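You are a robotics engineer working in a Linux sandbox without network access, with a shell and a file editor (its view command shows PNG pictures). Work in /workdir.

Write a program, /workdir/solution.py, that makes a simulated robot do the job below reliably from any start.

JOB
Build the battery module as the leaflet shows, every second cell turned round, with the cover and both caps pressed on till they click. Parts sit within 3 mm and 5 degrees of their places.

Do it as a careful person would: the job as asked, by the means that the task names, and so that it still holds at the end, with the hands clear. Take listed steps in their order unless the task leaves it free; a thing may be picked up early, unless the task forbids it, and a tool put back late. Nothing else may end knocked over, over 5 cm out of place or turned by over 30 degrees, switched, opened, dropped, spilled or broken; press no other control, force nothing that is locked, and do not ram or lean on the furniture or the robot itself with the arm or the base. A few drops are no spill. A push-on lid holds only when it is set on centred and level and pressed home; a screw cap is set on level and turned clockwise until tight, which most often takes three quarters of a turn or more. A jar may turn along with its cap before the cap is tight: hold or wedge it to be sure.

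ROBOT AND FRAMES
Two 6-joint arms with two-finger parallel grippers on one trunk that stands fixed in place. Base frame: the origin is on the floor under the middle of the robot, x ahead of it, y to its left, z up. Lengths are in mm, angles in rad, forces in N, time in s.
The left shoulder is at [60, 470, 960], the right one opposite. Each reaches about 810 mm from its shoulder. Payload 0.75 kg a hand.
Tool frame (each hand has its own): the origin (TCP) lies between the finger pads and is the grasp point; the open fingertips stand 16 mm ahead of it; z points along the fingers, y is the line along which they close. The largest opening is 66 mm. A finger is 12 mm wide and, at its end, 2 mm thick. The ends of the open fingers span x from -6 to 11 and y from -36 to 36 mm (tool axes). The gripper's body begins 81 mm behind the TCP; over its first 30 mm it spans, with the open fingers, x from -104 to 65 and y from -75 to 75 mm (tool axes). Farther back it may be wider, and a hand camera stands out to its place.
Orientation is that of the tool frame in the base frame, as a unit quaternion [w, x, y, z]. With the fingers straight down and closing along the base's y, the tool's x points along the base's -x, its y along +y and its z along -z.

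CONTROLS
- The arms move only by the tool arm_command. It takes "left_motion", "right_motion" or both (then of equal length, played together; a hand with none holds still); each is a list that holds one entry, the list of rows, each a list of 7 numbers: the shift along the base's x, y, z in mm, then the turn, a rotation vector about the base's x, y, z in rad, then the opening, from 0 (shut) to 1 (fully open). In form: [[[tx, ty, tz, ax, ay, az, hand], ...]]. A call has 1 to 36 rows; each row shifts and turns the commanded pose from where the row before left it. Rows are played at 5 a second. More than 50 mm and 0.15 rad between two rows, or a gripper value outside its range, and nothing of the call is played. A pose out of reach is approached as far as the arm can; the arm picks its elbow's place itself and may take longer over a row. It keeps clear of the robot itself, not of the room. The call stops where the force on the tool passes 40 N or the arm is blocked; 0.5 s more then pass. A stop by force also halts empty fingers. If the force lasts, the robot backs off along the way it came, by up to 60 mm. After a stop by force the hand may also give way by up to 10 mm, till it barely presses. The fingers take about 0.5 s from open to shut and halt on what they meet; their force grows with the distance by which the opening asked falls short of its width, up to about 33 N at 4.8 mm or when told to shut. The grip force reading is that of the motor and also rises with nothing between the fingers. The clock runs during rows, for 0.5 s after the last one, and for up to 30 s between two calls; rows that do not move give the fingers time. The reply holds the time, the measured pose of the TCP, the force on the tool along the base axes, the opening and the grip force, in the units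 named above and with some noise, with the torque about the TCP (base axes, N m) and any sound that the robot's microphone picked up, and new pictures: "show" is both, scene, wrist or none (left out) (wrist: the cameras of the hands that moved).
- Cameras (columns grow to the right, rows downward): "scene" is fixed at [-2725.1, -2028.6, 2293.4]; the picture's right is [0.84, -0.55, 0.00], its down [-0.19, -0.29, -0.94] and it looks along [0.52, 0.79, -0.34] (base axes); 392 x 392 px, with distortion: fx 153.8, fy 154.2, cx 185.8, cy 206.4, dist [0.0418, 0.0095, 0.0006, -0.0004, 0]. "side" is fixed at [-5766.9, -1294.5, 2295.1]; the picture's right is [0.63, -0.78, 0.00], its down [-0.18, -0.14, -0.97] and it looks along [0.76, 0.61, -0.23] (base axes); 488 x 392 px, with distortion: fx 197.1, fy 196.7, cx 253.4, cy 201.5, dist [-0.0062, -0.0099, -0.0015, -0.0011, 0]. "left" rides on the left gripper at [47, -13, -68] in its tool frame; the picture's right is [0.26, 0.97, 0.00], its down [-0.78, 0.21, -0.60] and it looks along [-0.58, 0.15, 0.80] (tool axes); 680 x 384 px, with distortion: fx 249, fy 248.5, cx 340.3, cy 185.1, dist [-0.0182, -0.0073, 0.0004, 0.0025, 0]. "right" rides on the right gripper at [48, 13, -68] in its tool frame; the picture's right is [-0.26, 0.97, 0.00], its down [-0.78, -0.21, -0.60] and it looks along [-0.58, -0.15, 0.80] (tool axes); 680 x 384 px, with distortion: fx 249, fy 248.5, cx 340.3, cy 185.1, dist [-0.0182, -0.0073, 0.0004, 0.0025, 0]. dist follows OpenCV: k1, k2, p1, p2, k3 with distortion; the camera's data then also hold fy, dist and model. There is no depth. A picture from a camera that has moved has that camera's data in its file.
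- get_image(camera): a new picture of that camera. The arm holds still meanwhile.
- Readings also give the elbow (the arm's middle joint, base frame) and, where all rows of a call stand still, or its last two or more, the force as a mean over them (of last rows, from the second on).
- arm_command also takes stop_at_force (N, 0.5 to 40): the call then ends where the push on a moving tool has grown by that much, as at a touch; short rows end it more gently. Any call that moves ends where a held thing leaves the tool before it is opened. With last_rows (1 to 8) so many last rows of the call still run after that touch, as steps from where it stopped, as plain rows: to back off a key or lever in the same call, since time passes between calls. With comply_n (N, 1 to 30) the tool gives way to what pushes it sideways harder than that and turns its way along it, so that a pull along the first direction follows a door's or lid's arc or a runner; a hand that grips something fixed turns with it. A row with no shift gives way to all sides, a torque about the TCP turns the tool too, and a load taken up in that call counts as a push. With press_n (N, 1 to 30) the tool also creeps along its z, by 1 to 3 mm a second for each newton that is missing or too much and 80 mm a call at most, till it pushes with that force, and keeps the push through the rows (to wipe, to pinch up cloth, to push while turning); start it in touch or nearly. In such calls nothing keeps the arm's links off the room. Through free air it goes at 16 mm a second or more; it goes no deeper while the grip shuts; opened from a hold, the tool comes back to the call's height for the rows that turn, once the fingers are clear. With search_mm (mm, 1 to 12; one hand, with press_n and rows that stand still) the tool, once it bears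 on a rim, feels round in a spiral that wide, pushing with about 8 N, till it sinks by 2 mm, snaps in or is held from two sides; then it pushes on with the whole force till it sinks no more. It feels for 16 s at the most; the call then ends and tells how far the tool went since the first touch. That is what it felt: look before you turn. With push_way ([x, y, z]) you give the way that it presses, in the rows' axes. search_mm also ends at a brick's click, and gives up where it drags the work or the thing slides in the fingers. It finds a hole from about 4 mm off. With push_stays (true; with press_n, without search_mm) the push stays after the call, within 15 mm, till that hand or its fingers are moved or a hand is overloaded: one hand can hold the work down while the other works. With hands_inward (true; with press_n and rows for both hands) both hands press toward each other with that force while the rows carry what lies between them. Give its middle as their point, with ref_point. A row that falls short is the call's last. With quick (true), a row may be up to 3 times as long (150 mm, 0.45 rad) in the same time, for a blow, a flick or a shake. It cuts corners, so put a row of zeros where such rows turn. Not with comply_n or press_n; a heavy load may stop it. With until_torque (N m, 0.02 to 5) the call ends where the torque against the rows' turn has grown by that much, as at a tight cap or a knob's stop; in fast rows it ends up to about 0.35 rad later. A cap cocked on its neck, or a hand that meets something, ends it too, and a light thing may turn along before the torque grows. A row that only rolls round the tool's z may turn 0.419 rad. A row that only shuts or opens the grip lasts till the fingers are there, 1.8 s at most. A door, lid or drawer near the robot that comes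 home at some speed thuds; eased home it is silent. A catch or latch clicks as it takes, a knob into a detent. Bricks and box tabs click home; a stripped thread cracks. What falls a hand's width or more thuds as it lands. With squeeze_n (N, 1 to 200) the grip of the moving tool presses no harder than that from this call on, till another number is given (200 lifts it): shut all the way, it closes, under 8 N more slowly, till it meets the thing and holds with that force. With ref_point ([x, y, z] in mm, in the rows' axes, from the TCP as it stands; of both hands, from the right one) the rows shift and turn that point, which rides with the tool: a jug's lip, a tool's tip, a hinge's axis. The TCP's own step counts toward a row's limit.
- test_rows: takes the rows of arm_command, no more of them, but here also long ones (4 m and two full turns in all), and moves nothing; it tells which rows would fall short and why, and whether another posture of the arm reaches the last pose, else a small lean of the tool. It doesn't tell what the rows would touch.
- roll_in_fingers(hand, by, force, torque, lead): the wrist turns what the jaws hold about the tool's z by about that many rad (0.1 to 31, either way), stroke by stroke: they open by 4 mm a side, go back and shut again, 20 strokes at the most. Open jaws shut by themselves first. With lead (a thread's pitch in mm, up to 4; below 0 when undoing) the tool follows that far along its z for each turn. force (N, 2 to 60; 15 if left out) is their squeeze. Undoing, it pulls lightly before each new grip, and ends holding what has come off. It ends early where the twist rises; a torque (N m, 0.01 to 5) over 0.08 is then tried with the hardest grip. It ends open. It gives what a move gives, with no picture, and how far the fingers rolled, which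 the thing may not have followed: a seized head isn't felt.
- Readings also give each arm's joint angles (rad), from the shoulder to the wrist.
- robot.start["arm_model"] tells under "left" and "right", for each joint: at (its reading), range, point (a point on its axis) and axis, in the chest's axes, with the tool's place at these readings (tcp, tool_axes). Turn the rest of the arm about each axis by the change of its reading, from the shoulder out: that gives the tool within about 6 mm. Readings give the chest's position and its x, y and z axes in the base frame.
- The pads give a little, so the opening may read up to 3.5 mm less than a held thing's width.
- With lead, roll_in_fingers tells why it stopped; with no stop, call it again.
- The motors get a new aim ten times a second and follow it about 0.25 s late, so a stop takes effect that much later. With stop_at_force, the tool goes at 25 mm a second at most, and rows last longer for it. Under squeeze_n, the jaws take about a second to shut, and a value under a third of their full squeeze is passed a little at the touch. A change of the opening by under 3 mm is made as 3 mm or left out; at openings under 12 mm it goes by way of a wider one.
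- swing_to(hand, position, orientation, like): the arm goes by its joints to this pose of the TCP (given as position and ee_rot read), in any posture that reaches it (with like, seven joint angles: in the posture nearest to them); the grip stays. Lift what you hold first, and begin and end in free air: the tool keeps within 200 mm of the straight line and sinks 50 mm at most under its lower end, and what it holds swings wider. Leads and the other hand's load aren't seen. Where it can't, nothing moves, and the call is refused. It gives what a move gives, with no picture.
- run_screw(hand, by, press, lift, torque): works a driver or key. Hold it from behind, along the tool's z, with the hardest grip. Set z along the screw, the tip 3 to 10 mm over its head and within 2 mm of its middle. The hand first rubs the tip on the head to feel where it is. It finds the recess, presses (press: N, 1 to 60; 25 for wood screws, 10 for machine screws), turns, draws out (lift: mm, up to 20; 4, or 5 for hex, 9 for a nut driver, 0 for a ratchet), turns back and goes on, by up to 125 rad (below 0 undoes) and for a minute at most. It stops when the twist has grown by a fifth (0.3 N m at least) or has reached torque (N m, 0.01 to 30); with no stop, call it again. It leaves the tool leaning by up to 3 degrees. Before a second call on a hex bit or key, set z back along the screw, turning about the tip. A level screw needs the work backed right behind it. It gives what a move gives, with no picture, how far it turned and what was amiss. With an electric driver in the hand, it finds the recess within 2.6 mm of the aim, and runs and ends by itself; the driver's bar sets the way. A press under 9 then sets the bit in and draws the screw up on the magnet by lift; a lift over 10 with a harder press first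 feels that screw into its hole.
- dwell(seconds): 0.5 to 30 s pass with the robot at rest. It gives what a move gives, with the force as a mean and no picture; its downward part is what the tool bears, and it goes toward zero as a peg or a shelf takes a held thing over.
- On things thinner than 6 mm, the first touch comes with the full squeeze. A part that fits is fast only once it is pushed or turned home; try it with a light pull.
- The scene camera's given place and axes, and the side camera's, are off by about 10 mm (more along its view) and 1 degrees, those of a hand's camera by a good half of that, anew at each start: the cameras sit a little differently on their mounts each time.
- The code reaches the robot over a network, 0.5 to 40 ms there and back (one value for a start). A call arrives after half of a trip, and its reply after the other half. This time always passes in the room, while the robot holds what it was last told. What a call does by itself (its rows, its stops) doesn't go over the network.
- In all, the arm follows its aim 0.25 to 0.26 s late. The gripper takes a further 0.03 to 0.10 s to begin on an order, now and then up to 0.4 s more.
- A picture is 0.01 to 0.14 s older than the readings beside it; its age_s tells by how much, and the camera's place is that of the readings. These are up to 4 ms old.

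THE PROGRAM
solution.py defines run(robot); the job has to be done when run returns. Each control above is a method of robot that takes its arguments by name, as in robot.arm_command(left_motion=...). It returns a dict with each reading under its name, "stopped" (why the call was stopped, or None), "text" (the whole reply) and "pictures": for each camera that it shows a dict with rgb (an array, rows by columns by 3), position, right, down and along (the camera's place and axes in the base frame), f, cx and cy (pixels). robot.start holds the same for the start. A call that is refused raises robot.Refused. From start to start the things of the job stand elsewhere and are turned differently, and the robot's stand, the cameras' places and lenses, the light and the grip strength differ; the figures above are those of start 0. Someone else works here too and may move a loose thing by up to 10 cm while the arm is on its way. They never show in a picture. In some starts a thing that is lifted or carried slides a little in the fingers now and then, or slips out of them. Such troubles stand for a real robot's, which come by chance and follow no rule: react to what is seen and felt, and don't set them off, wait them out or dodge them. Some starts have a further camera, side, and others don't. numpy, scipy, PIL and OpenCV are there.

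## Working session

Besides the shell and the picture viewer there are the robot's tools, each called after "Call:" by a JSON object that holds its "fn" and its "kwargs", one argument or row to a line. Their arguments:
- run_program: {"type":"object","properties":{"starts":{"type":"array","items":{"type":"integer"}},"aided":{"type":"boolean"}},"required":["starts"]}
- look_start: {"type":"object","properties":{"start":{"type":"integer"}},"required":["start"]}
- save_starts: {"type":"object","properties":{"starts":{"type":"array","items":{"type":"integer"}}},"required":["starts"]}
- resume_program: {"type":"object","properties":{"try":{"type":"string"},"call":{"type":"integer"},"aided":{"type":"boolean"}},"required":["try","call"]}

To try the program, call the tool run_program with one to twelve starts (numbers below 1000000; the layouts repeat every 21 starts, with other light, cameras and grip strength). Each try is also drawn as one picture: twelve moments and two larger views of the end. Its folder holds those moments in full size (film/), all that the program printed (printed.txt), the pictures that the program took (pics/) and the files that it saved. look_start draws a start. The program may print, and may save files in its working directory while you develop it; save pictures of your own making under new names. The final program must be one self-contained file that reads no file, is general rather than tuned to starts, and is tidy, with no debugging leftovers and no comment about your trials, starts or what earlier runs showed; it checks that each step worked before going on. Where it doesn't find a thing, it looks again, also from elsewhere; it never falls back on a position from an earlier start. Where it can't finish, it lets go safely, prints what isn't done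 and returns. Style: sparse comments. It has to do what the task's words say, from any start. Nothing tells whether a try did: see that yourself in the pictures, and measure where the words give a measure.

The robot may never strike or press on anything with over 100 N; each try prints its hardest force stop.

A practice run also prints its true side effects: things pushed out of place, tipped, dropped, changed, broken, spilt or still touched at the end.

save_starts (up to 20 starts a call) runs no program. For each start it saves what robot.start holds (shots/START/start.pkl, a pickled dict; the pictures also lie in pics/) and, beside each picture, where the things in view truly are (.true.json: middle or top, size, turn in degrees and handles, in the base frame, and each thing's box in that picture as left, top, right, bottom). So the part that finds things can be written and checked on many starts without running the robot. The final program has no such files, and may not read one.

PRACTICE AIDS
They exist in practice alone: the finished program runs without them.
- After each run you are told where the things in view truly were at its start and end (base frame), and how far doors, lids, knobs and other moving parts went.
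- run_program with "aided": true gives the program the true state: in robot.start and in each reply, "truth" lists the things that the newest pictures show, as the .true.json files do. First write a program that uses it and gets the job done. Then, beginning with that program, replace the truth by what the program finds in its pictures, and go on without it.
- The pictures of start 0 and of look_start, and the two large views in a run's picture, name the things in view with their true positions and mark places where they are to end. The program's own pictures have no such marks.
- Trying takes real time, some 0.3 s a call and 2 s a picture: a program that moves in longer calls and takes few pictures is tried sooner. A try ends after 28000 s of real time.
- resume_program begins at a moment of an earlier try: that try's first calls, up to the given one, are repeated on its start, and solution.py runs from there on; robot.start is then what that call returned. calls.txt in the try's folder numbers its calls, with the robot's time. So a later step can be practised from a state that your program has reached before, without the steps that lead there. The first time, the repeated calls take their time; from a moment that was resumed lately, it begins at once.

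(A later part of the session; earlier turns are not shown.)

```bash
cd /workdir; cat src/g_plan.py src/h_steps.py
```

```text
# ---------------------------------------------------------------- planning

Grasp = namedtuple("Grasp", "pose width cost")
Tweak = namedtuple("Tweak", "lift skew spare rise", defaults=[30])
Plan = namedtuple("Plan", "cost arm thing grasp tweak goal lift final")
# Jaws that close askew turn a part into line, which brings far parts within reach.
PICKS = [Tweak(0, 0, 8)] + [Tweak(0, s * skew, 26) for skew in (0.15, 0.3, 0.45, 0.6) for s in (1, -1)]
ROBOT_BODY = (frame(), np.array([[(-300, 205), (-700, 700), (500, 800)]], float))
PAD = np.array([3.5, 0, 10])
SHAKY = 7.0  # a grasp that costs this much only serves to bring a part nearer


def finger_points():
    points = []
    for z in (16, 13, 10, 6, 2, -3, -8, -14, -20, -27, -34, -42, -52, -62):
        back, front, outer = -0.8 + 0.366 * (z - 16), 8.9 - 0.2 * (z - 16), min(2.3 - 0.43 * (z - 16), 28)
        for x in np.linspace(back, front if z > -45 else 30, 3 if z > -10 else 5):
            points += [(x, 0.1 * (16 - z), z), (x, outer, z)]
        points += [(x, outer / 2, z) for x in (back, front) if z < 4]
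    return np.array(points)


FINGER_POINTS = finger_points()
BODY_BALLS = np.array([(x, y, -80, 22) for x in (-12, 12) for y in (-55, -28, 0, 28, 55)]
                      + [(0, 0, z, 42) for z in (-115, -150, -185, -215)] + [(47, y, -74, 21) for y in (-13, 13)]
                      + [(x, y, -104, 26) for x in (-50, -82) for y in (-8, 8)], float)

FOREARM_BALLS = np.array([(0, 0, -z, 36) for z in (40, 85, 130, 175)], float)


def hand_balls(width, held=None):
    """Balls (x, y, z, radius) that cover the hand and what it holds, in the tool frame."""
    points = [(FINGER_POINTS + (0, width / 2, 0)) * (1, s, 1) for s in (1, -1)]
    if held:
        points.append(apply(held.pose, part_balls(held.kind)[:, :3]))
    points = np.vstack(points)
    return np.vstack([np.c_[points, np.zeros(len(points))], BODY_BALLS])


@lru_cache(None)
def part_balls(kind):
    return np.vstack([list(itertools.product(*(np.linspace(a, b, int((b - a) / 22) + 2) for a, b in extent), [0]))
                      for extent in SHAPES[kind].boxes])


def solids(world, without=()):
    return [(t.pose, t.shape.boxes) for t in world.things if t not in without] + world.boards + [ROBOT_BODY]


def clearance(poses, balls, obstacles, table=True):
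    """The least gap, 30 at most, that the balls have at each of these poses."""
    P = np.float32(apply(poses, balls[:, :3]))
    radii = np.broadcast_to(np.float32(balls[:, 3]), P.shape[:2])
    gaps = np.minimum(P[..., 2] - TABLE - radii, 30) if table else np.full(P.shape[:2], 30.0)
    for pose, boxes in obstacles:
        Q = apply(np.float32(inv(pose)), P)
        low, high = boxes[..., 0].min(0), boxes[..., 1].max(0)
        near = (np.abs(Q - (low + high) / 2) - (high - low) / 2).max(-1) < radii + 30
        d = np.abs(Q[near][:, None] - boxes.mean(2)) - np.ptp(boxes, axis=2) / 2
        d = norm(np.maximum(d, 0)) + np.minimum(d.max(-1), 0)
        gaps[near] = np.minimum(gaps[near], d.min(1, initial=99) - radii[near])
    return gaps.min(1)


def room(arm, q, balls, obstacles):
    return np.minimum(clearance(arm.pose(q), balls, obstacles), clearance(arm.forearm(q), FOREARM_BALLS, obstacles))


@lru_cache(None)
def grasps(kind):
    """Tool poses in the part's frame, with the width gripped and a cost."""
    across, along = (0, np.pi), (np.pi / 2, -np.pi / 2)
    round_about = np.arange(12) * np.pi / 6
    cap = [(round_about, 24, 0, 10, 0)]
    families = {"cell": [(across, 28, 0, 83, 0), ([0], 28, -12, 83, 1.2), ([np.pi], 28, 12, 83, 1.2),
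                         (round_about, 6.4, POST, 100, SHAKY), (round_about, 6.4, -POST, 100, SHAKY)],
                "separator": [(across, 3, 0, 81, 0)], "link": [(across, 18.2, 0, 5, 0), (along, 16.2, 0, 8, 0.2)],
                "cover": [(along, 14, 0, 37, 0), (across, 56, 0, 37, 0.5)], "red cap": cap, "black cap": cap}[kind]
    found = []
    for headings, width, x, tip, cost in families:
        for heading, tilt, flip in itertools.product(headings, np.radians(range(0, 80, 5)), (0, np.pi)):
            R = tool_down(heading, tilt) @ turn(2, flip)
            p = (x, 0, 0) - R @ PAD
            p[2] = tip - (FINGER_POINTS[:6] * (1, 0, 1) @ R[2]).min()
            found.append((frame(p, R), width, cost + (tilt / 0.8) ** 2))
    return Grasp(*map(np.array, zip(*found)))


def strain(q):
    """A cost for postures near the joints' limits; endless beyond them."""
    _, shoulder, elbow, roll, pitch, spin = np.moveaxis(q, -1, 0)
    soft = np.maximum([12 * (shoulder - 1.12), 4 * (1.1 - elbow), 8 * (0.8 - elbow), 3 * (0.55 - pitch), np.abs(spin) - 2.6], 0).sum(0)
    return np.where(slack(q) > 0.02, soft + 0.1 * roll ** 2, np.inf)


def crowding(gap, least):
    return np.where(gap > least, 0.15 * np.maximum(6 - gap, 0), np.inf)


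def grasp_costs(arm, kind, G, pose, obstacles, tweaks, least, wanted=True):
    """The cost of each wanted grasp of a part at this pose, and the tweak that gives it."""
    costs, chosen = np.full(len(G.cost), np.inf), np.zeros(len(G.cost), int)
    for k, tweak in enumerate(tweaks):
        raised = shifted(pose, tweak.lift * UP)
        turned = raised @ planar(0, 0, 0, tweak.skew)
        overlap = max(-clearance(turned[None], part_balls(kind), obstacles, False)[0], 0) if tweak.skew else 0
        if overlap > 22:
            continue
        T = turned @ G.pose
        q = arm.joints(T)
        reach = np.maximum(strain(q), strain(arm.joints(shifted(T, (tweak.rise - tweak.lift) * UP))))
        reach += 0.02 * tweak.lift + 5 * abs(tweak.skew) + 0.3 * overlap
        for width in np.unique(G.width):
            todo = np.flatnonzero(wanted & (reach < costs) & (G.width == width))
            if len(todo):
                balls = hand_balls(min(width + 2 * tweak.spare, OPEN))
                own = clearance(T[todo], balls, [(raised, SHAPES[kind].boxes)], False) + 3 * (not tweak.skew)
                cost = reach[todo] + crowding(np.minimum(room(arm, q[todo], balls, obstacles), own), least)
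                better = cost < costs[todo]
                costs[todo[better]], chosen[todo[better]] = cost[better], k
    return costs, chosen


def staging_places(world, kind, obstacles):
    """Upright poses on the bare mat, well clear of its edges and of other things."""
    free = cv2.distanceTransform(np.uint8(world.table & (world.mat >= 1)), cv2.DIST_L2, 5) * MAP_STEP
    radius, turns = norm(SHAPES[kind].high[:2]), SHAPES[kind].turns
    spots = world.grid[::5, ::5][free[::5, ::5] > radius + 12]
    gaps = clearance(frame(np.c_[spots, np.full(len(spots), TABLE + 5)]), np.array([(0, 0, 0, radius)]), obstacles, False)
    yaws = np.arange(0, 2 * np.pi / turns - 0.01, np.pi / 8) if turns else np.arange(12) * np.pi / 6
    return np.array([planar(x, y, TABLE, yaw) for x, y in spots[gaps > 14] for yaw in yaws]).reshape(-1, 4, 4)


class Planner:
    """Ways to bring a part to a step's place, straight or by way of the table."""

    def __init__(self, world, step):
        self.world, self.step, self.kind = world, step, step.kind
        self.placing = {arm: self.finals(arm, grasps(self.kind)) for arm in world.arms}

    def finals(self, arm, G):
        """For each grasp, the cost of the best goal, that goal, and the lift at which to let go."""
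        goals, tweaks = self.step.goals(self.world), [Tweak(lift, 0, 2.5, self.step.gates[0] + 10) for lift in self.step.lifts]
        obstacles = solids(self.world, [self.step.thing])
        tried = [grasp_costs(arm, self.kind, G, goal, obstacles, tweaks, 0.8, G.cost < SHAKY) for goal, _ in goals]
        costs = np.array([own + extra for (own, _), (_, extra) in zip(tried, goals)])
        return costs.min(0), [(goals[k][0], tweaks[tried[k][1][i]].lift) for i, k in enumerate(costs.argmin(0))]

    def picks(self, things, shunned):
        """Plans that begin with a pick, best first."""
        G, found, picking = grasps(self.kind), [], {}
        for arm, thing in itertools.product(self.world.arms, things):
            cost, tweak = grasp_costs(arm, self.kind, G, thing.pose, solids(self.world, [thing]), PICKS, 2)
            picking[arm, thing] = cost + G.cost + shunned(arm, thing), tweak
            total, ends = picking[arm, thing][0] + self.placing[arm][0], self.placing[arm][1]
            found += [Plan(total[i], arm, thing, i, PICKS[tweak[i]], *ends[i], True)
                      for i in np.argsort(total)[:6] if np.isfinite(total[i])]
        if min([plan.cost for plan in found], default=np.inf) > 4:
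            for (arm, thing), (cost, tweak) in picking.items():
                found += [Plan(total, arm, thing, i, PICKS[tweak[i]], place, 0, False)
                          for total, i, place in self.detours(arm, G, cost, thing.pose, solids(self.world, [thing]))]
        return sorted(found, key=lambda plan: plan.cost)

    def places(self, arm, final):
        """Plans for the part that the arm holds, best first."""
        G = Grasp(inv(arm.held.pose)[None], np.array([arm.held.width]), np.zeros(1))
        (cost,), (end,) = self.finals(arm, G)
        if np.isfinite(cost) and final:
            yield Plan(cost, arm, None, 0, None, *end, True)
        found = self.detours(arm, G, G.cost, arm.tool(), solids(self.world))
        for total, _, place in sorted(found, key=lambda f: f[0]):
            yield Plan(total, arm, None, 0, None, place, 0, False)

    def detours(self, arm, first, costs, start, obstacles):
        """Places on the table that one of the first grasps reaches and from which the goal can be reached."""
        if self.kind == "separator" or np.isinf(costs).all():
            return []
        G, found, places = grasps(self.kind), [], staging_places(self.world, self.kind, obstacles)

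        def leg(arm, G, own):
            best = np.argsort(own)[:30]
            return (strain(arm.joints(places[:, None] @ G.pose[best])) + own[best]).min(1)

        onward = np.min([leg(a, G, G.cost + self.placing[a][0]) for a in self.world.arms], 0)
        again = leg(arm, G, G.cost) + 15
        rough = leg(arm, first, costs) + np.minimum(onward, again) + 0.002 * norm(places[:, :2, 3] - start[:2, 3])
        for _ in range(12):
            if rough.min(initial=np.inf) == np.inf:
                break
            k = rough.argmin()
            rough[norm(places[:, :2, 3] - places[k, :2, 3]) < 30] += 0.7
            rough[k] = np.inf
            down = costs + grasp_costs(arm, self.kind, first, places[k], obstacles, [Tweak(0, 0, 4)], 3, costs < costs.min() + 3)[0]
            then = min((G.cost + self.placing[a][0] + grasp_costs(a, self.kind, G, places[k], obstacles, PICKS[:1], 4,
                                                                  np.isfinite(self.placing[a][0]))[0]).min() for a in self.world.arms)
            if np.isfinite(down.min() + min(then, again[k])):
                found.append((down.min() + min(then, again[k]) + 3, down.argmin(), places[k]))
        return found


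def within_reach(arm, T):
    """The pose, drawn in toward the shoulder where it is too far."""
    d = apply(T, (0, 0, -HAND)) - arm.base()[:3, 3]
    level = norm(d[..., :2])
    excess = np.maximum(level - np.sqrt(np.maximum(598 ** 2 - d[..., 2] ** 2, 1)), 0)
    return shifted(T, -d * (1, 1, 0) * (excess / level)[..., None])


def straight(arm, A, B, step=6.0):
    d = log(inv(A) @ B)
    count = int(max(norm(d[:3]) / step, norm(d[3:]) / 0.04)) + 1
    return arm.joints(within_reach(arm, np.array([A @ exp(d * s) for s in np.linspace(0, 1, count + 1)])))


def crossings(arm, a, b):
    """Ways from one posture to another: level ones first, round either way, then straight in the joints."""
    A, B, shoulder = arm.pose(a), arm.pose(b), arm.base()[:3, 3]
    s = np.linspace(0, 1, 41)
    ends = np.array([apply(T, (0, 0, -HAND)) - shoulder for T in (A, B)])
    r, azimuth, z = (np.interp(s, (0, 1), v) for v in (norm(ends[:, :2]), np.arctan2(ends[:, 1], ends[:, 0]), ends[:, 2]))
    wrist = shoulder + np.c_[r * np.cos(azimuth), r * np.sin(azimuth), z]
    D = B[:3, :3] @ A[:3, :3].T
    yaw = np.arctan2(D[1, 0] - D[0, 1], D[0, 0] + D[1, 1])
    for swing in (yaw, yaw - np.copysign(2 * np.pi, yaw)):
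        lean = rotvec(turn(2, -swing) @ D)
        R = turn(2, swing * s) @ Rotation.from_rotvec(lean * s[:, None]).as_matrix() @ A[:3, :3]
        yield arm.joints(within_reach(arm, frame(wrist + HAND * R[:, :, 2], R)))
    yield np.linspace(a, b, 41)


def route(world, arm, start, goal, held, width, without=()):
    """Legs of joint angles that lead clear of everything: up, across and down. None if there are none."""
    A, B = arm.pose(start), arm.pose(goal)
    balls, obstacles = hand_balls(width, held), solids(world, without)
    ends = room(arm, np.array([start, goal]), balls, obstacles)
    drop = max(T[2, 3] - (apply(T, balls[:, :3])[:, 2] - balls[:, 3]).min() for T in (A, B))
    fallback = None
    for height in TABLE + drop + np.array([0, 50, 90, 135, 160, 190, 230, 280]):
        up = straight(arm, A, shifted(A, max(height - A[2, 3], 0) * UP), 12)
        down = straight(arm, shifted(B, max(height - B[2, 3], 0) * UP), B, 12)
        if any(not sound(leg) or room(arm, leg, balls, obstacles).min() < min(end, 6) - 2
               for leg, end in zip((up, down), ends)):
            continue
        for across in crossings(arm, up[-1], down[0]):
            T = arm.pose(across)
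            travelled = np.minimum(norm(T[:, :3, 3] - T[0, :3, 3]), norm(T[:, :3, 3] - T[-1, :3, 3]))
            if sound(across) and (room(arm, across, balls, obstacles) > np.minimum(8 + 0.3 * travelled, 24)).all():
                if not held or (T[:, 2, :3] @ A[2, :3]).min() > min(B[2, :3] @ A[2, :3], 0.94) - 0.01:
                    return up, across, down
                fallback = fallback or (up, across, down)
    return fallback


def sound(path):
    return slack(path).min() > min(slack(path[0]), slack(path[-1]), 0) - 0.03 and np.abs(np.diff(path, axis=0)).max() < 0.45


def viewpoints(world, arm, point, distances, without=()):
    """Postures, with their costs, from which the camera sees the point between the open fingers."""
    R = np.array([tool_down(heading, tilt) @ turn(2, flip) for heading in np.arange(16) * np.pi / 8
                  for tilt in np.radians([0, 15, 30, 45]) for flip in (0, np.pi)])
    T = np.concatenate([frame(point - R @ apply(arm.mount, (0, -0.08 * d, d)), R) for d in distances])
    q, rays = arm.joints(T), apply(T, arm.mount[:3, 3]) - point
    cost = strain(q) + 3 * (1 - rays[:, 2] / norm(rays)) + norm(rays) / 150 + 0.4 * np.abs(q - arm.q).max(1)
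    keep = np.flatnonzero(np.isfinite(cost) & (rays[:, 2] > 0.5 * norm(rays)))
    keep = keep[room(arm, q[keep], hand_balls(OPEN), solids(world)) > 18]
    sight = point + np.linspace(0.12, 0.8, 16)[:, None, None] * rays[keep]
    gaps = clearance(frame(sight.reshape(-1, 3)), np.zeros((1, 4)), solids(world, without), False)
    cost[keep] += 0.2 * np.maximum(10 - gaps.reshape(16, -1).min(0), 0)
    return [(cost[i], q[i], point + rays[i]) for i in keep]
# ---------------------------------------------------------------- the leaflet's steps

FLOOR, RIB, WASHER, COVER = 5.5, 23.0, 104.0, 88.0


class Step:
    """A part's place in the case's frame, and how far above it the fingers may let go."""

    def __init__(self, name, kind, x, y, z, yaw, lifts, leans=(0,)):
        self.name, self.kind, self.pose, self.lifts, self.leans = name, kind, planar(x, y, z, yaw), lifts, leans
        self.thing = None
        self.gates = {"cell": (94.5, 55.5, 17.7), "separator": (76,), "link": (12,), "cover": (12,)}.get(kind, (6,))
        self.tolerance = np.array({"cell": (1.2, 0.7, 2.5, 0.015, 0.02, 0.012), "separator": (1.2, 0.5, 2, 0.015, 0.02, 0.01)}.get(
            kind, (0.8, 0.8, 2, 0.03, 0.03, 0.015)))

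    def place(self, world):
        return world.all("case")[0].pose @ self.pose

    def goals(self, world):
        """The poses that would do, with a cost for those that lean."""
        turns = SHAPES[self.kind].turns or 12
        return [(self.place(world) @ frame(R=turn(2, k * 2 * np.pi / turns) @ turn(0, a) @ turn(1, b)), 12 * (abs(a) + abs(b)))
                for k in range(turns) for a in self.leans for b in self.leans]


def leaflet_steps():
    slot = {k: (2.5 - k) * PITCH for k in (1, 2, 3, 4)}
    steps = [Step(f"cell {k}", "cell", 0, slot[k], FLOOR, 0 if k % 2 else np.pi, (0, 4, 8, 11, 14)) for k in (1, 3, 2, 4)]
    steps += [Step(f"separator {k}", "separator", 0, (2 - k) * PITCH, RIB, 0, (0, 4, 8, 14, 20)) for k in (1, 2, 3)]
    steps += [Step(f"link {k}-{k + 1}", "link", POST if k % 2 else -POST, (2 - k) * PITCH, WASHER, np.pi / 2,
                   (0, 3, 5, 7), (0, -0.14, 0.14)) for k in (1, 3, 2)]
    steps.append(Step("cover", "cover", 0, 0, COVER, 0, (0,)))
    return steps + [Step(kind, kind, -POST, slot[k], COVER + 28, 0, (0,)) for kind, k in (("black cap", 1), ("red cap", 4))]
```

```bash
cd /workdir; cat src/i_job.py dev/shim.py dev/ov.py dev/build.py solution.py
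```

```text
# ---------------------------------------------------------------- the job

# Where the left hand surveys the table from: x, y, z, heading and tilt in degrees. The right hand mirrors it.
SURVEY = [(270, 560, 1040, 0, -15), (290, 330, 1040, -5, -20), (290, 110, 1030, -15, -10), (440, 90, 1000, -40, 0),
          (470, 250, 1010, 20, -10), (500, 480, 1020, -10, -10), (420, 330, 1020, -100, -20)]
PARKED = (310, 500, 1030, 0, 0)
SLIP = np.diag([3, 0.6, 3, 0.025, 0.1, 0.025]) ** 2


class Held:
    """A part between the fingers, with its pose in the tool frame."""

    def __init__(self, kind, pose, width, firm):
        self.kind, self.shape, self.pose, self.width, self.firm = kind, SHAPES[kind], pose, width, firm


def posture(arm, x, y, z, heading, tilt):
    s = np.sign(SHOULDER[arm.side][1])
    return arm.joints(frame((x, s * y, z), tool_down(np.radians(s * heading), np.radians(tilt))))


class Job:
    def __init__(self, robot):
        self.arms = [Arm(robot, side) for side in SHOULDER]
        self.world, self.steps = World(self.arms), leaflet_steps()
        self.misses, self.planner = [], None

    # ------------------------------------------------------------ moving and looking

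    def travel(self, arm, q, look=False, without=()):
        for other in self.arms:
            if other is not arm and norm(other.tool()[:3, 3] - other.pose(posture(other, *PARKED))[:3, 3]) > 60:
                self.park(other)
        self.move(arm, q, look, without)

    def move(self, arm, q, look=False, without=()):
        legs = route(self.world, arm, arm.q, q, arm.held, arm.width, without)
        if legs is None:
            raise Trouble("no clear way")
        speed = 28 if arm.held else 42
        if arm.lost:
            arm.glide(legs[:1], speed)
            arm.swing(legs[1][0])
            legs = legs[1:]
        if not arm.glide(legs, speed, learn=0.3, look=look):
            raise Trouble(arm.reply["stopped"] or "out of reach")

    def park(self, arm):
        self.move(arm, posture(arm, *PARKED))

    def shift(self, arm, T, speed=12, **options):
        return arm.glide([straight(arm, arm.tool(), T)], speed, **options)

    def see(self, arm):
        view = arm.view()
        self.world.observe(arm, view)
        return view

    def survey(self):
        for arm in self.arms:
            arm.swing(posture(arm, *PARKED))
        for arm in self.arms:
            for spot in SURVEY + [PARKED]:
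                arm.glide([np.linspace(arm.q, posture(arm, *spot), 20)], learn=0.3, look=spot != PARKED)
                if spot != PARKED:
                    self.see(arm)
        self.world.chart()

    def look_at(self, point, distances, arms, earlier=(), without=()):
        """Takes a picture of the point from a new side, and tells from where."""
        options = [(cost + sum(4 * max(1 - norm(eye - e) / 130, 0) for e in earlier) + 0.5 * (arm is not arms[0]), arm, q, eye)
                   for arm in arms for cost, q, eye in viewpoints(self.world, arm, point, distances, without)]
        for _, arm, q, eye in sorted(options, key=lambda o: o[0])[:8]:
            if route(self.world, arm, arm.q, q, None, OPEN) is not None:
                self.travel(arm, q)
                arm.grip(OPEN, 3, look=True)
                return arm, self.see(arm), eye
        raise Trouble("no view")

    # ------------------------------------------------------------ picking

    def shunned(self, arm, thing):
        G = grasps(thing.kind)
        costs = np.zeros(len(G.cost))
        for a, T in self.misses:
            costs += 2.5 * (a is arm) * (np.abs((thing.pose @ G.pose - T) * (100, 100, 100, 1)).max((1, 2)) < 25)
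        return costs

    def hover(self, arm, T):
        """A posture drawn back from this tool pose, so that the camera shows what the fingers were at."""
        for back, up in ((45, 12), (35, 22), (60, 30), (20, 25), (0, 30)):
            q = arm.joints(within_reach(arm, shifted(T @ frame((0, 0, -back)), up * UP)))
            if room(arm, q[None], hand_balls(OPEN), solids(self.world))[0] > 4 and route(self.world, arm, arm.q, q, None, OPEN):
                return q

    def fetch(self, step):
        things = [thing for thing in self.world.all(step.kind) if thing.loose]
        if not things:
            raise Trouble(f"no {step.kind} found")
        self.planner = Planner(self.world, step)
        for plan in self.planner.picks(things, self.shunned)[:12]:
            arm, G = plan.arm, grasps(step.kind)
            pose, width = G.pose[plan.grasp], G.width[plan.grasp]
            T = plan.thing.pose @ planar(0, 0, 0, plan.tweak.skew) @ pose
            hover = self.hover(arm, T)
            if hover is not None:
                dbg("pick", step.name, arm.side, plan.thing.pose[:3, 3], "cost %.1f" % plan.cost, plan.tweak, plan.final, "tilt %.0f" % np.degrees(np.arccos(-pose[2, 2])), width)  # DBG
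                return self.pick(plan, Held(step.kind, inv(pose), width, G.cost[plan.grasp] < SHAKY), hover)
        raise Trouble(f"no way to pick the {step.kind}")

    def pick(self, plan, held, hover):
        arm, thing = plan.arm, plan.thing
        before = thing.pose
        self.travel(arm, hover)
        arm.grip(OPEN, 3, look=True)
        self.see(arm)
        if thing not in self.world.things or norm((thing.pose - before)[:3, 3]) > 12:
            return
        pose = thing.pose @ planar(0, 0, 0, plan.tweak.skew)
        T = pose @ inv(held.pose)
        self.misses.append((arm, T))
        if thing.last_seen != self.world.looks:
            raise Trouble(f"the {thing.kind} does not show clearly")
        pad = frame(apply(T, PAD), pose[:3, :3])
        arm.grip(held.width + 2 * plan.tweak.spare, 2)
        over = arm.joints(shifted(T, 18 * UP))
        leg = straight(arm, arm.tool(), arm.pose(over))
        if room(arm, leg, hand_balls(arm.width), solids(self.world)).min() > 3:
            arm.glide([leg], 14, learn=0.3)
        else:
            self.move(arm, over)
        arm.settle(shifted(pad, 18 * UP), inv(T) @ pad, (2.5, 2.5, 3, 0.03, 0.03, 0.03), 3)
        self.shift(arm, T, 8)
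        arm.settle(pad, inv(T) @ pad, (1.5, 1.5, 1.2, 0.03, 0.03, 0.03), 5)
        dbg("at pick", arm.error(pad, inv(T) @ pad))  # DBG
        arm.grip(0, 6)
        dbg("width", arm.width, arm.error(pad, inv(T) @ pad))  # DBG
        if not held.width - 4.5 < arm.width < held.width + 9 or arm.width < 0.4:
            raise Trouble(f"missed the {thing.kind}")
        held.pose = inv(arm.tool()) @ pose
        held.pose[1, 3] -= apply(held.pose @ inv(pose), pad[:3, 3])[1]
        self.world.remove(thing)
        arm.held, arm.weight = held, WEIGHT.get(thing.kind, 0.0)
        self.shift(arm, shifted(arm.tool(), 40 * UP), 10, look=True)
        self.check_grip(arm)
        self.misses.pop()

    def check_grip(self, arm):
        """Measures how the part sits in the fingers."""
        view, held = arm.view(), arm.held
        view.pose = arm.pose(view.q) @ arm.mount
        others, A = self.world.scene(arm, view)[:-1], adjoint(inv(frame(-PAD) @ held.pose))
        expected, best = inv(arm.mount) @ held.pose, None
        for angle in (0, 0.25, -0.25, 0.5, -0.5):
            start = inv(arm.mount) @ frame(PAD, turn(1, angle)) @ frame(-PAD) @ held.pose
            fit = view.fit(held.shape, start, A @ SLIP @ A.T, others, (24, 12, 6, 3, 3))
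            if fit and (best is None or fit.match > best.match):
                best = fit
            if best and best.match > 0.75:
                break
        dbg("grip", best and (best.match, best.hits, log(inv(expected) @ best.pose)))  # DBG
        snap(view, [(held.shape, best.pose if best else expected)] + others, "grip")  # DBG
        if best is None or best.match < 0.45:
            raise Trouble(f"the {held.kind} does not show in the fingers")
        held.pose = arm.mount @ best.pose
        return view

    # ------------------------------------------------------------ placing

    def unload(self, arm, step):
        held = arm.held
        for plan in itertools.islice(self.planner.places(arm, held.firm), 8):
            height = step.gates[0] + 20 if plan.final else 15
            above = arm.joints(within_reach(arm, shifted(plan.goal, height * UP) @ inv(held.pose)))
            if route(self.world, arm, arm.q, above, held, arm.width) is not None:
                dbg("place", step.name, plan.goal[:3, 3], "cost %.1f" % plan.cost, plan.lift, plan.final)  # DBG
                self.travel(arm, above, look=True)
                checkpoint(self, "above")  # DBG
                return self.insert(arm, step, plan) if plan.final else self.set_down(arm, plan.goal)
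        raise Trouble(f"no way to place the {held.kind}")

    def set_down(self, arm, place):
        held = arm.held
        self.check_grip(arm)
        self.shift(arm, shifted(place, 5 * UP) @ inv(held.pose), 8, learn=0.3)
        arm.settle(shifted(place, 5 * UP), held.pose, (6, 6, 3, 0.02, 0.02, 0.08), 4)
        self.shift(arm, shifted(arm.tool(), (TABLE - 2 - (arm.tool() @ held.pose)[2, 3]) * UP), 4)
        T = arm.tool() @ held.pose
        dbg("set down", log(inv(place) @ T))  # DBG
        self.release(arm, 8)
        self.world.add(Thing(held.kind, planar(*T[:2, 3], TABLE, np.arctan2(T[1, 0], T[0, 0])), (3, 3, 0.1, 0.001, 0.001, 0.05)))
        self.shift(arm, shifted(arm.tool(), 35 * UP))

    def release(self, arm, spare):
        arm.grip(arm.held.width + 2 * spare, 4)
        arm.held, arm.weight = None, 0.0

    def insert(self, arm, step, plan):
        held, own = arm.held, inv(step.place(self.world)) @ plan.goal
        self.check_grip(arm)
        self.see(arm)
        goal = step.place(self.world) @ own
        for gate in [g for g in step.gates if g > plan.lift]:
            for offset in PECKS:
                aim = goal @ frame(np.r_[offset * step.tolerance[:2], 0])
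                self.shift(arm, shifted(aim, (gate + 4) * UP) @ inv(held.pose), 8)
                ok = arm.settle(shifted(aim, (gate + 3) * UP), held.pose, step.tolerance)
                dbg("gate", gate, ok, arm.error(goal, held.pose), tuple(arm.q), arm.force)  # DBG
                depth = max(gate - 7, plan.lift - 2)
                self.shift(arm, shifted(arm.tool(), (depth - arm.error(goal, held.pose)[2]) * UP), 4)
                dbg("  ->", depth, arm.error(goal, held.pose), arm.force)  # DBG
                if arm.error(goal, held.pose)[2] < gate - 2:
                    break
                self.shift(arm, shifted(arm.tool(), 7 * UP), 4, look=True)
                self.check_grip(arm)
            else:
                raise Trouble(f"the {held.kind} does not go in")
        self.shift(arm, shifted(goal, plan.lift * UP) @ inv(held.pose), 6, look=True)
        dbg("end", arm.error(goal, held.pose), arm.force)  # DBG
        self.check_grip(arm)
        checkpoint(self, "down")  # DBG
        self.release(arm, 3)
        step.thing = self.world.add(Thing(held.kind, goal, (1.5, 1.5, 4, 0.03, 0.03, 0.03), loose=False))
        T = arm.tool()
        self.shift(arm, shifted(T, 25 * UP))
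        self.move(arm, self.hover(arm, T))
        arm.grip(OPEN, 3, look=True)
        view = self.see(arm)
        snap(view, self.world.scene(arm, view), "placed")  # DBG
        dbg("placed", step.thing.last_seen == self.world.looks, log(inv(step.place(self.world) @ own) @ step.thing.pose))  # DBG

    def achieve(self, step):
        for _ in range(6):
            checkpoint(self, step.name)  # DBG
            carrier = next((arm for arm in self.arms if arm.held), None)
            if carrier:
                self.unload(carrier, step)
            elif step.thing is None:
                self.fetch(step)
            else:
                return
        raise Trouble(step.name)


PECKS = np.array([(0, 0), (0, 0), (0, 2), (0, -2), (2, 0), (-2, 0), (0, 4), (0, -4)])
WEIGHT = {"cell": 2.0}
"""dev harness: logs calls, pickles checkpoints, saves overlays"""
import sys,pickle,time,os,re,glob,traceback,copy
os.environ.setdefault('OPENBLAS_NUM_THREADS','1')
sys.path.insert(0,'/workdir');sys.path.insert(0,'/workdir/dev')
import main
from main import *
from data import overlay,tpose,KIND
from PIL import Image
cv2.setNumThreads(1)
np.set_printoptions(precision=2,suppress=True,linewidth=220)
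class Spy:
    def __init__(s,robot,n=0):
        s.r=robot;s.start=robot.start;s.n=n;s.Refused=robot.Refused;s.last=robot.start;s.truth={}
    def __getattr__(s,k):
        f=getattr(s.r,k)
        def g(**kw):
            s.n+=1;r=f(**kw)
            if 'clock' in r: s.last=r
            t=r.get('text','')
            odd=[l for l in t.split('\n') if not re.match(r'(clock|left|right|chest|head|pictures|truth|stops so far|$)',l)]
            if odd or r.get('stopped'): dbg('  #',k,(r.get('stopped') or '')[:90],' | '.join(odd)[:300])
            if 'truth' in r and r.get('pictures'): s.newest=r['truth']
            return r
        return g
S=None;LOG=None
def fmt(x):
    if isinstance(x,np.ndarray) and x.shape==(6,): return '[%.1f %.1f %.1f | %.1f %.1f %.1f]'%(*x[:3],*np.degrees(x[3:]))
    if isinstance(x,np.ndarray): return '('+' '.join('%.1f'%v for v in x.ravel())+')'
    if isinstance(x,float): return '%.2f'%x
    if isinstance(x,tuple): return ' '.join(map(fmt,x))
    return str(x)
def dbg(*a):
    LOG.write(f"{S.n} "+' '.join(map(fmt,a))+'\n');LOG.flush()
def snap(view,items,tag):
    if os.environ.get('NOSNAP'): return
    os.makedirs('ov',exist_ok=True)
    Image.fromarray(np.hstack([np.uint8(view.image)[::-1,::-1],overlay(view,items)])).save(f'ov/{S.n:04d}_{tag}.jpg',quality=88)
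    name={id(v):k for k,v in SHAPES.items()}
    pickle.dump(dict(picture=view.picture,free=np.packbits(view.free),pose=view.pose,items=[(name.get(id(s)),T) for s,T in items],truth=getattr(S,'newest',None)),open(f'ov/{S.n:04d}_{tag}.pkl','wb'))
def checkpoint(job,tag):
    keep=[(a,a.robot) for a in job.arms]
    for a in job.arms: a.robot=None
    os.makedirs('ck',exist_ok=True)
    pickle.dump((S.n,job),open(f"ck/{S.n:04d}_{S.last['clock']:.1f}.pkl",'wb'))
    for a,r in keep: a.robot=r
    dbg('==',tag,'t=%.0f cpu=%.0f'%(S.last['clock'],time.process_time()))
_vi=View.__init__
def _init(s,p): _vi(s,p);s.picture=p
View.__init__=_init
main.dbg,main.snap,main.checkpoint=dbg,snap,checkpoint
def begin(robot):
    global S,LOG
    LOG=open('log.txt','w');S=Spy(robot)
    if robot.start['clock']>1:
        st=os.getcwd().split('_start')[-1].split('_')[0]
        c=sorted(glob.glob(f"/workdir/runs/*_start{st}/ck/*_{robot.start['clock']:.1f}.pkl"))
        assert c,('no checkpoint',robot.start['clock'])
        S.n,job=pickle.load(open(c[0],'rb'))
        for a in job.arms:
            a.robot=S
        fresh={s.name:s for s in leaflet_steps()}
        for s in job.steps: s.__dict__.update({**fresh[s.name].__dict__,**{k:v for k,v in s.__dict__.items() if k in KEEP}})
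        for t in job.world.things: t.shape=SHAPES[t.kind]
        return job,S,True
    return Job(S),S,False
KEEP=('thing','clicked','done')
from data import *
import glob
def load(f):
    d=pickle.load(open(f,'rb'));v=View(d['picture']);v.pose=d['pose'];v.free=np.unpackbits(d['free'])[:v.free.size].reshape(v.free.shape)>0
    return v,[(SHAPES[k],T) for k,T in d['items']],d
def crop(f,roi,sc,items=None):
    v,it,d=load(glob.glob(f'/workdir/runs/{f}*.pkl')[0]);it=items or it
    a=cv2.resize(np.uint8(v.image)[::-1,::-1][roi[1]:roi[3],roi[0]:roi[2]],None,fx=sc,fy=sc,interpolation=cv2.INTER_CUBIC)
    return np.hstack([a,overlay(v,it,sc,roi)])
if __name__=='__main__':
    sc=int(sys.argv[1]);montage([crop(x.split(':')[0],list(map(int,x.split(':')[1].split(','))),sc) for x in sys.argv[2:]],1)
import glob
src='\n\n'.join(open(f).read() for f in sorted(glob.glob('/workdir/src/*.py')))
open('/workdir/main.py','w').write(src)
import sys
sys.path.insert(0,'/workdir/dev')
from shim import *
def run(robot):
    job,S,resumed=begin(robot)
    try:
        if not resumed: job.survey()
        dbg('lacking',job.world.lacking(),[b[0][:3,3] for b in job.world.boards])
        for step in job.steps[:7]: job.achieve(step)
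    except Exception: dbg(traceback.format_exc());print(traceback.format_exc()[-60:])
```

```bash
cd /workdir; cat dev/data.py; tail -40 runs/015_start8/log.txt | cut -c1-220; ls runs/015_start8; tail -5 runs/015_start8/calls.txt
```

```text
import sys,pickle,time,os; sys.path.insert(0,'/workdir'); sys.path.insert(0,'/workdir/dev')
import numpy as np
np.set_printoptions(precision=2,suppress=True,linewidth=200)
from main import *
from PIL import Image
KIND={'module case':'case','slim prismatic cell':'cell','push-on link':'link','red terminal cap':'red cap','black terminal cap':'black cap','module cover':'cover','cell separator':'separator','separator stand':'stand'}
def tpose(t):
    k=KIND[t['name']];return k,planar(t['centre'][0],t['centre'][1],t['foot_top_z'][0],np.radians(t['yaw']+(0 if k=='link' else 90)))
def overlay(v,items,sc=1,roi=None):
    im=cv2.resize(np.uint8(v.image),None,fx=sc,fy=sc,interpolation=cv2.INTER_CUBIC)
    d,i,f=v.draw(items,np.zeros(2,int),v.size,sc);k=(f[:,0]*100+f[:,1]+np.round(f[:,2:]@[1.3,2.1,3.7])*1000)[i]
    im[(np.diff(k,axis=0,append=k[-1:])!=0)|(np.diff(k,axis=1,append=k[:,-1:])!=0)]=(255,0,255)
    im=im[::-1,::-1]
    if roi: im=im[roi[1]*sc:roi[3]*sc,roi[0]*sc:roi[2]*sc]
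    return np.ascontiguousarray(im)
def montage(ims,cols,path='/tmp/m.png'):
    ims=list(ims)+[ims[0]*0]*(-len(ims)%cols)
    Image.fromarray(np.vstack([np.hstack(ims[i:i+cols]) for i in range(0,len(ims),cols)])).save(path)
159 place cell 4 (504.4 -113.7 753.5) cost 0.8 14 True
160 == above t=446 cpu=28
160 grip 0.57 284 [0.8 0.2 0.2 | 0.2 -0.4 -0.3]
165 gate 94.50 True [0.5 0.5 98.9 | 0.2 -0.2 0.1] 0.77 0.58 1.12 -0.24 1.14 0.89 (-7.5 -7.3 -8.9)
166   -> 87.50 [-0.4 -0.9 86.0 | 0.3 -0.3 0.2] (7.4 6.6 -4.6)
167 gate 55.50 True [0.1 -0.3 57.3 | 0.1 -0.1 0.1] 0.77 0.62 1.20 -0.26 1.03 0.94 (11.3 11.0 -3.5)
168   -> 48.50 [-2.5 0.5 48.0 | 0.2 0.2 0.2] (4.0 2.4 -8.8)
178 gate 17.70 True [-0.9 0.6 20.3 | 0.1 -0.0 -0.3] 0.77 0.66 1.26 -0.29 0.94 0.98 (-3.7 -5.2 -8.7)
179   -> 12 [-1.0 1.1 13.2 | 0.4 0.2 -0.3] (1.2 0.4 -5.2)
180 end [-0.0 0.7 13.7 | -0.1 0.1 -0.2] (-3.7 -6.1 -10.4)
180 grip 0.50 247 [-2.1 -1.0 -0.1 | -0.6 1.3 0.3]
180 == down t=478 cpu=29
184 placed True [-0.9 1.0 -0.7 | 0.4 0.4 -0.1]
184 == cell 4 t=484 cpu=29
184 == separator 1 t=484 cpu=29
184 pick separator 1 right (566.7 -260.3 746.1) cost 1.8 0 0 8 30 True tilt 50 3
191 at pick [1.0 -0.5 -0.2 | -0.8 -0.7 0.3]
192 width 2.00 [1.3 -0.3 -0.4 | -0.9 -0.8 0.2]
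193 grip 0.65 91 [0.5 -1.3 0.7 | -0.9 -0.4 0.2]
193 == separator 1 t=504 cpu=30
193 place separator 1 (505.2 -30.8 771.0) cost 0.2 4 True
194 == above t=511 cpu=31
194 grip 0.35 51 [-0.3 -0.1 0.1 | -0.2 0.3 -0.1]
194 Traceback (most recent call last):
  File "solution.py", line 9, in run
    for step in job.steps[:7]: job.achieve(step)
                               ~~~~~~~~~~~^^^^^^
  File "/workdir/main.py", line 1538, in achieve
    self.unload(carrier, step)
    ~~~~~~~~~~~^^^^^^^^^^^^^^^
  File "/workdir/main.py", line 1480, in unload
    return self.insert(arm, step, plan) if plan.final else self.set_down(arm, plan.goal)
           ~~~~~~~~~~~^^^^^^^^^^^^^^^^^
  File "/workdir/main.py", line 1501, in insert
    self.check_grip(arm)
    ~~~~~~~~~~~~~~~^^^^^
  File "/workdir/main.py", line 1465, in check_grip
    raise Trouble(f"the {held.kind} does not show in the fingers")
main.Trouble: the separator does not show in the fingers

calls.txt
ck
film
film.png
log.txt
ov
pics
printed.txt
solution.py
190 497.7 s arm_command
191 499.0 s arm_command
192 500.9 s arm_command
193 504.3 s arm_command
194 511.3 s arm_command
```

```bash
cd /workdir; cat runs/015_start4/log.txt | cut -c1-200 | head -30; ls runs/015_start4/pics | head -50; ls shots start0 2>/dev/null | head -40
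```

```text
18 lacking ['rack'] [array([730.,  -5., 740.])]
18 == cell 1 t=73 cpu=6
18 pick cell 1 right (349.9 -71.8 740.0) cost 1.7 0 0 8 30 True tilt 40 28.00
25 at pick [-0.1 -0.3 0.3 | -0.2 0.2 0.1]
26 width 27.60 [-0.3 -0.3 0.2 | -0.3 0.3 0.2]
27 grip 0.81 477 [0.7 -0.6 0.2 | -0.4 -0.6 0.0]
27 == cell 1 t=94 cpu=8
27 place cell 1 (506.6 -49.2 753.5) cost 0.9 14 True
30 == above t=111 cpu=9
30 grip 0.75 443 [-0.3 -0.2 0.1 | -0.1 0.2 0.0]
37 gate 94.50 True [0.8 0.1 98.6 | -0.2 -0.5 0.1] 0.96 0.65 1.13 -0.72 1.00 -2.00 (1.6 3.0 -6.3)
38   -> 87.50 [1.8 -0.1 85.7 | -0.7 -0.6 0.4] (2.3 4.4 -4.9)
40 gate 55.50 True [0.1 -0.4 58.5 | -0.5 -0.2 -0.0] 0.96 0.69 1.19 -0.76 0.93 -1.93 (-5.4 -9.4 -7.5)
41   -> 48.50 [0.6 -1.5 46.4 | -1.0 -0.4 -0.2] (3.4 5.0 -5.8)
46 gate 17.70 True [0.5 -0.6 21.4 | -0.4 -0.2 0.1] 0.96 0.74 1.23 -0.80 0.86 -1.86 (-3.3 -6.3 -7.1)
47   -> 12 [0.8 -0.4 11.7 | -0.2 -0.2 -0.1] (-0.9 -1.3 -7.1)
48 end [-0.3 -0.7 12.6 | -0.2 0.1 -0.0] (-0.7 0.3 -7.8)
48 grip 0.83 489 [0.4 -0.1 -0.1 | -0.0 -0.3 0.1]
48 == down t=140 cpu=9
52 placed True [-2.2 0.9 1.1 | 0.3 1.0 0.3]
52 == cell 1 t=147 cpu=9
52 == cell 3 t=147 cpu=9
52 pick cell 3 right (364.7 107.0 740.0) cost 2.5 0 -0.15 26 30 True tilt 45 28.00
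61 at pick [0.5 -0.1 1.1 | -0.2 -0.5 -0.3]
62 width 27.60 [0.5 -0.0 1.8 | -0.2 -0.4 -0.2]
63   # arm_command stopped in row 9 (right hand): the force on the tool passed its limit at 40 N (the reading stopped in row 9 (right hand): the force on the tool passed its limit at 40 N (the reading
63 grip 0.76 442 [0.7 -1.4 0.3 | -1.0 -0.6 -1.0]
63 == cell 3 t=173 cpu=11
63 place cell 3 (508.3 -116.1 753.5) cost 0.2 0 True
64   # arm_command stopped in row 6 (right hand): the force on the tool passed its limit at 40 N (the reading stopped in row 6 (right hand): the force on the tool passed its limit at 40 N (the reading
000_left.json
000_left.png
000_right.json
000_right.png
000_scene.json
000_scene.png
003_left.json
003_left.png
005_left.json
005_left.png
006_left.json
006_left.png
008_left.json
008_left.png
009_left.json
009_left.png
011_left.json
011_left.png
012_left.json
012_left.png
016_right.json
016_right.png
017_right.json
017_right.png
019_right.json
019_right.png
020_right.json
020_right.png
022_right.json
022_right.png
024_right.json
024_right.png
025_right.json
025_right.png
031_right.json
031_right.png
039_right.json
039_right.png
045_right.json
045_right.png
067_right.json
067_right.png
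071_right.json
071_right.png
076_right.json
076_right.png
085_right.json
085_right.png
shots:
0
1
10
11
12
13
14
15
16
17
18
19
2
20
3
4
5
6
7
8
9

start0:
pics
```

```bash
cd /workdir; cat dev/mont.py; python3 dev/mont.py /tmp/m.png 2 1 1 runs/015_start4/pics/01[6-9]_right.png runs/015_start4/pics/02[0-5]_right.png runs/015_start8/ov/0194_grip.jpg 2>&1 | tail -3
```

```text
import sys
from PIL import Image, ImageDraw
import numpy as np
# usage: mont.py out cols scale rot files...
out,cols,scale,rot=sys.argv[1],int(sys.argv[2]),float(sys.argv[3]),int(sys.argv[4])
ims=[]
for f in sys.argv[5:]:
    im=Image.open(f).convert('RGB').rotate(rot,expand=True)
    im=im.resize((int(im.width*scale),int(im.height*scale)),Image.LANCZOS)
    ImageDraw.Draw(im).text((3,3),f.split('/')[-1],fill=(255,0,255))
    ims.append(im)
w=max(i.width for i in ims);h=max(i.height for i in ims)
rows=(len(ims)+cols-1)//cols
M=Image.new('RGB',(w*cols,h*rows))
for k,i in enumerate(ims): M.paste(i,((k%cols)*w,(k//cols)*h))
M.save(out)
```

```bash
cd /workdir; python3 dev/mont.py /tmp/m.png 2 1 180 runs/015_start4/pics/01[6-9]_right.png runs/015_start4/pics/02[0-5]_right.png
```

```text
(no output)
```

View /tmp/m.png

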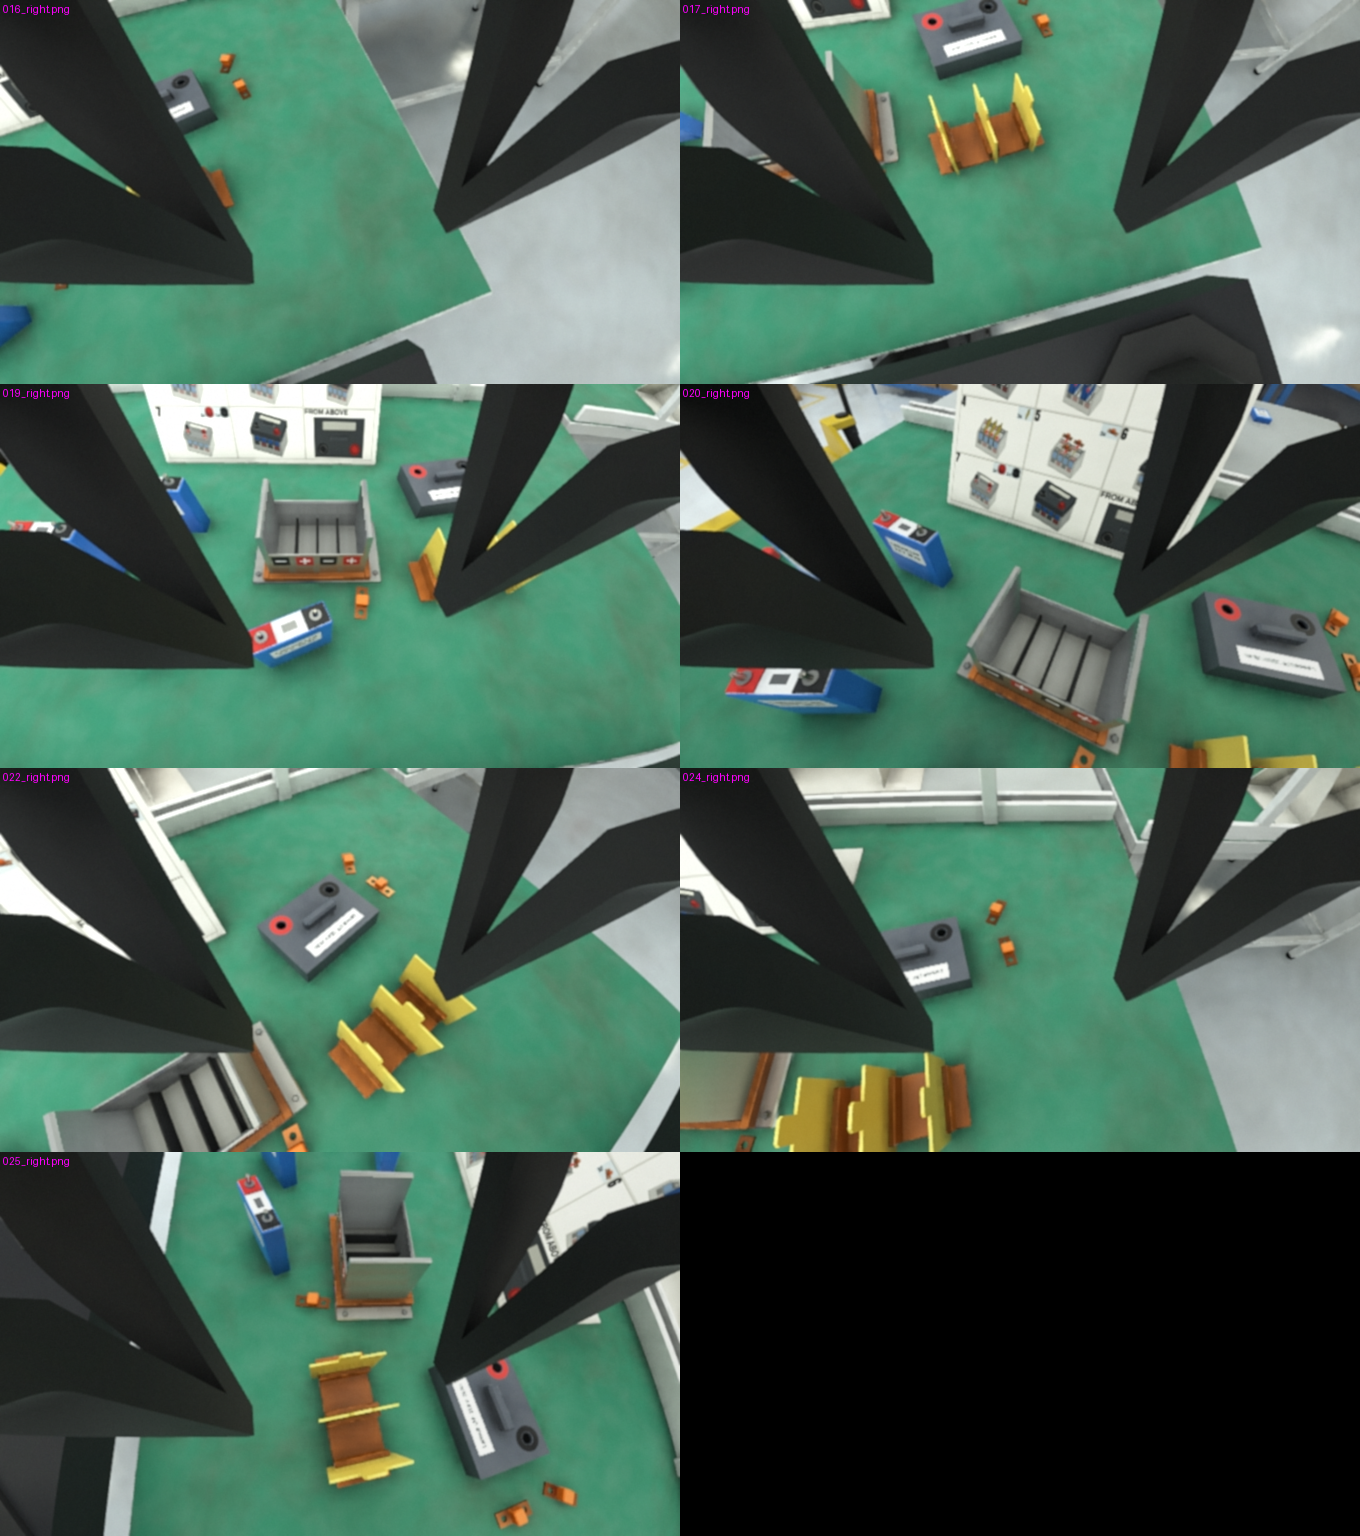

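```bash
cd /workdir; cat runs/015_start4/pics/017_right.json | head -c 900; echo; cat dev/t_survey.py; ls runs/015_start4/ck
```

```text
{"position": [266.1, -321.9, 1119.4], "right": [0.1501, 0.9814, -0.1205], "down": [0.9537, -0.1116, 0.2794], "along": [0.2606, -0.1568, -0.9526], "f": 249.0, "cx": 340.3, "cy": 185.1, "fy": 248.5, "dist": [-0.0182, -0.0073, 0.0004, 0.0025, 0], "model": "radial", "age_s": 0.018}
from data import *
class R: pass
def report(W,truth):
    tr=[tpose(t) for t in truth if t['name'] in KIND];pairs=[];extra=[]
    for t in W.things:
        c=[(norm((T-t.pose)[:2,3]),i) for i,(k,T) in enumerate(tr) if k==t.kind]
        if c and min(c)[0]<35: pairs.append((t,tr[min(c)[1]][1],min(c)[1]))
        else: extra.append((t.kind,t.pose[:2,3].round(),round(t.seen,1)))
    A=np.array([t.pose[:2,3] for t,T,i in pairs]);B=np.array([T[:2,3] for t,T,i in pairs]);a,b=A-A.mean(0),B-B.mean(0)
    th=np.arctan2((a[:,0]*b[:,1]-a[:,1]*b[:,0]).sum(),(a*b).sum());r=a@turn(2,th)[:2,:2].T-b
    ye=[np.degrees(wrap((log(inv(T)@t.pose)[5]+th)*t.shape.turns)/max(t.shape.turns,1)) for t,T,i in pairs]
    return f'found {len(pairs)} miss {[(k,T[:2,3]) for i,(k,T) in enumerate(tr) if i not in [p[2] for p in pairs]]} extra {extra} maxerr {norm(r).max():.1f} rms {np.sqrt((r*r).mean()):.2f} yaw {np.abs(ye).max():.1f} minseen {min(t.seen for t in W.things):.1f}'
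if __name__=='__main__':
  for s in map(int,sys.argv[1:]):
    st,views,_=pickle.load(open(f'/workdir/runs/009_start{s}/log.pkl','rb'));r=R();r.start=st;t0=time.time()
    A={h:Arm(r,h) for h in SHOULDER};W=World(list(A.values()));truth={}
    for h,rep in views:
        a=A[h];a.take(rep);n=set(W.things);W.observe(a,a.view())
        for t in rep['truth']: truth[(t['name'],tuple(t['centre']))]=t
        if os.environ.get('V'): print(h[0],'+',[t.kind for t in W.things if t not in n],'-',[t.kind for t in n if t not in W.things],len(W.sightings),round(time.time()-t0,1))
    print(s,report(W,truth.values()),'past',len(W.past),f'{time.time()-t0:.1f}s')
    if os.environ.get('V'):
        for a in A.values(): print(a.errors*np.r_[1,1,1,[1e3]*9,1,1,1,1e3,1e3,1e3])
        Image.fromarray(np.uint8(np.clip(128+W.mat*40,0,255))[::-1,::-1]).resize((960,468)).save('/tmp/m.png')
0018_73.4.pkl
0027_94.3.pkl
0030_110.8.pkl
0048_140.3.pkl
0052_146.7.pkl
0063_173.4.pkl
```

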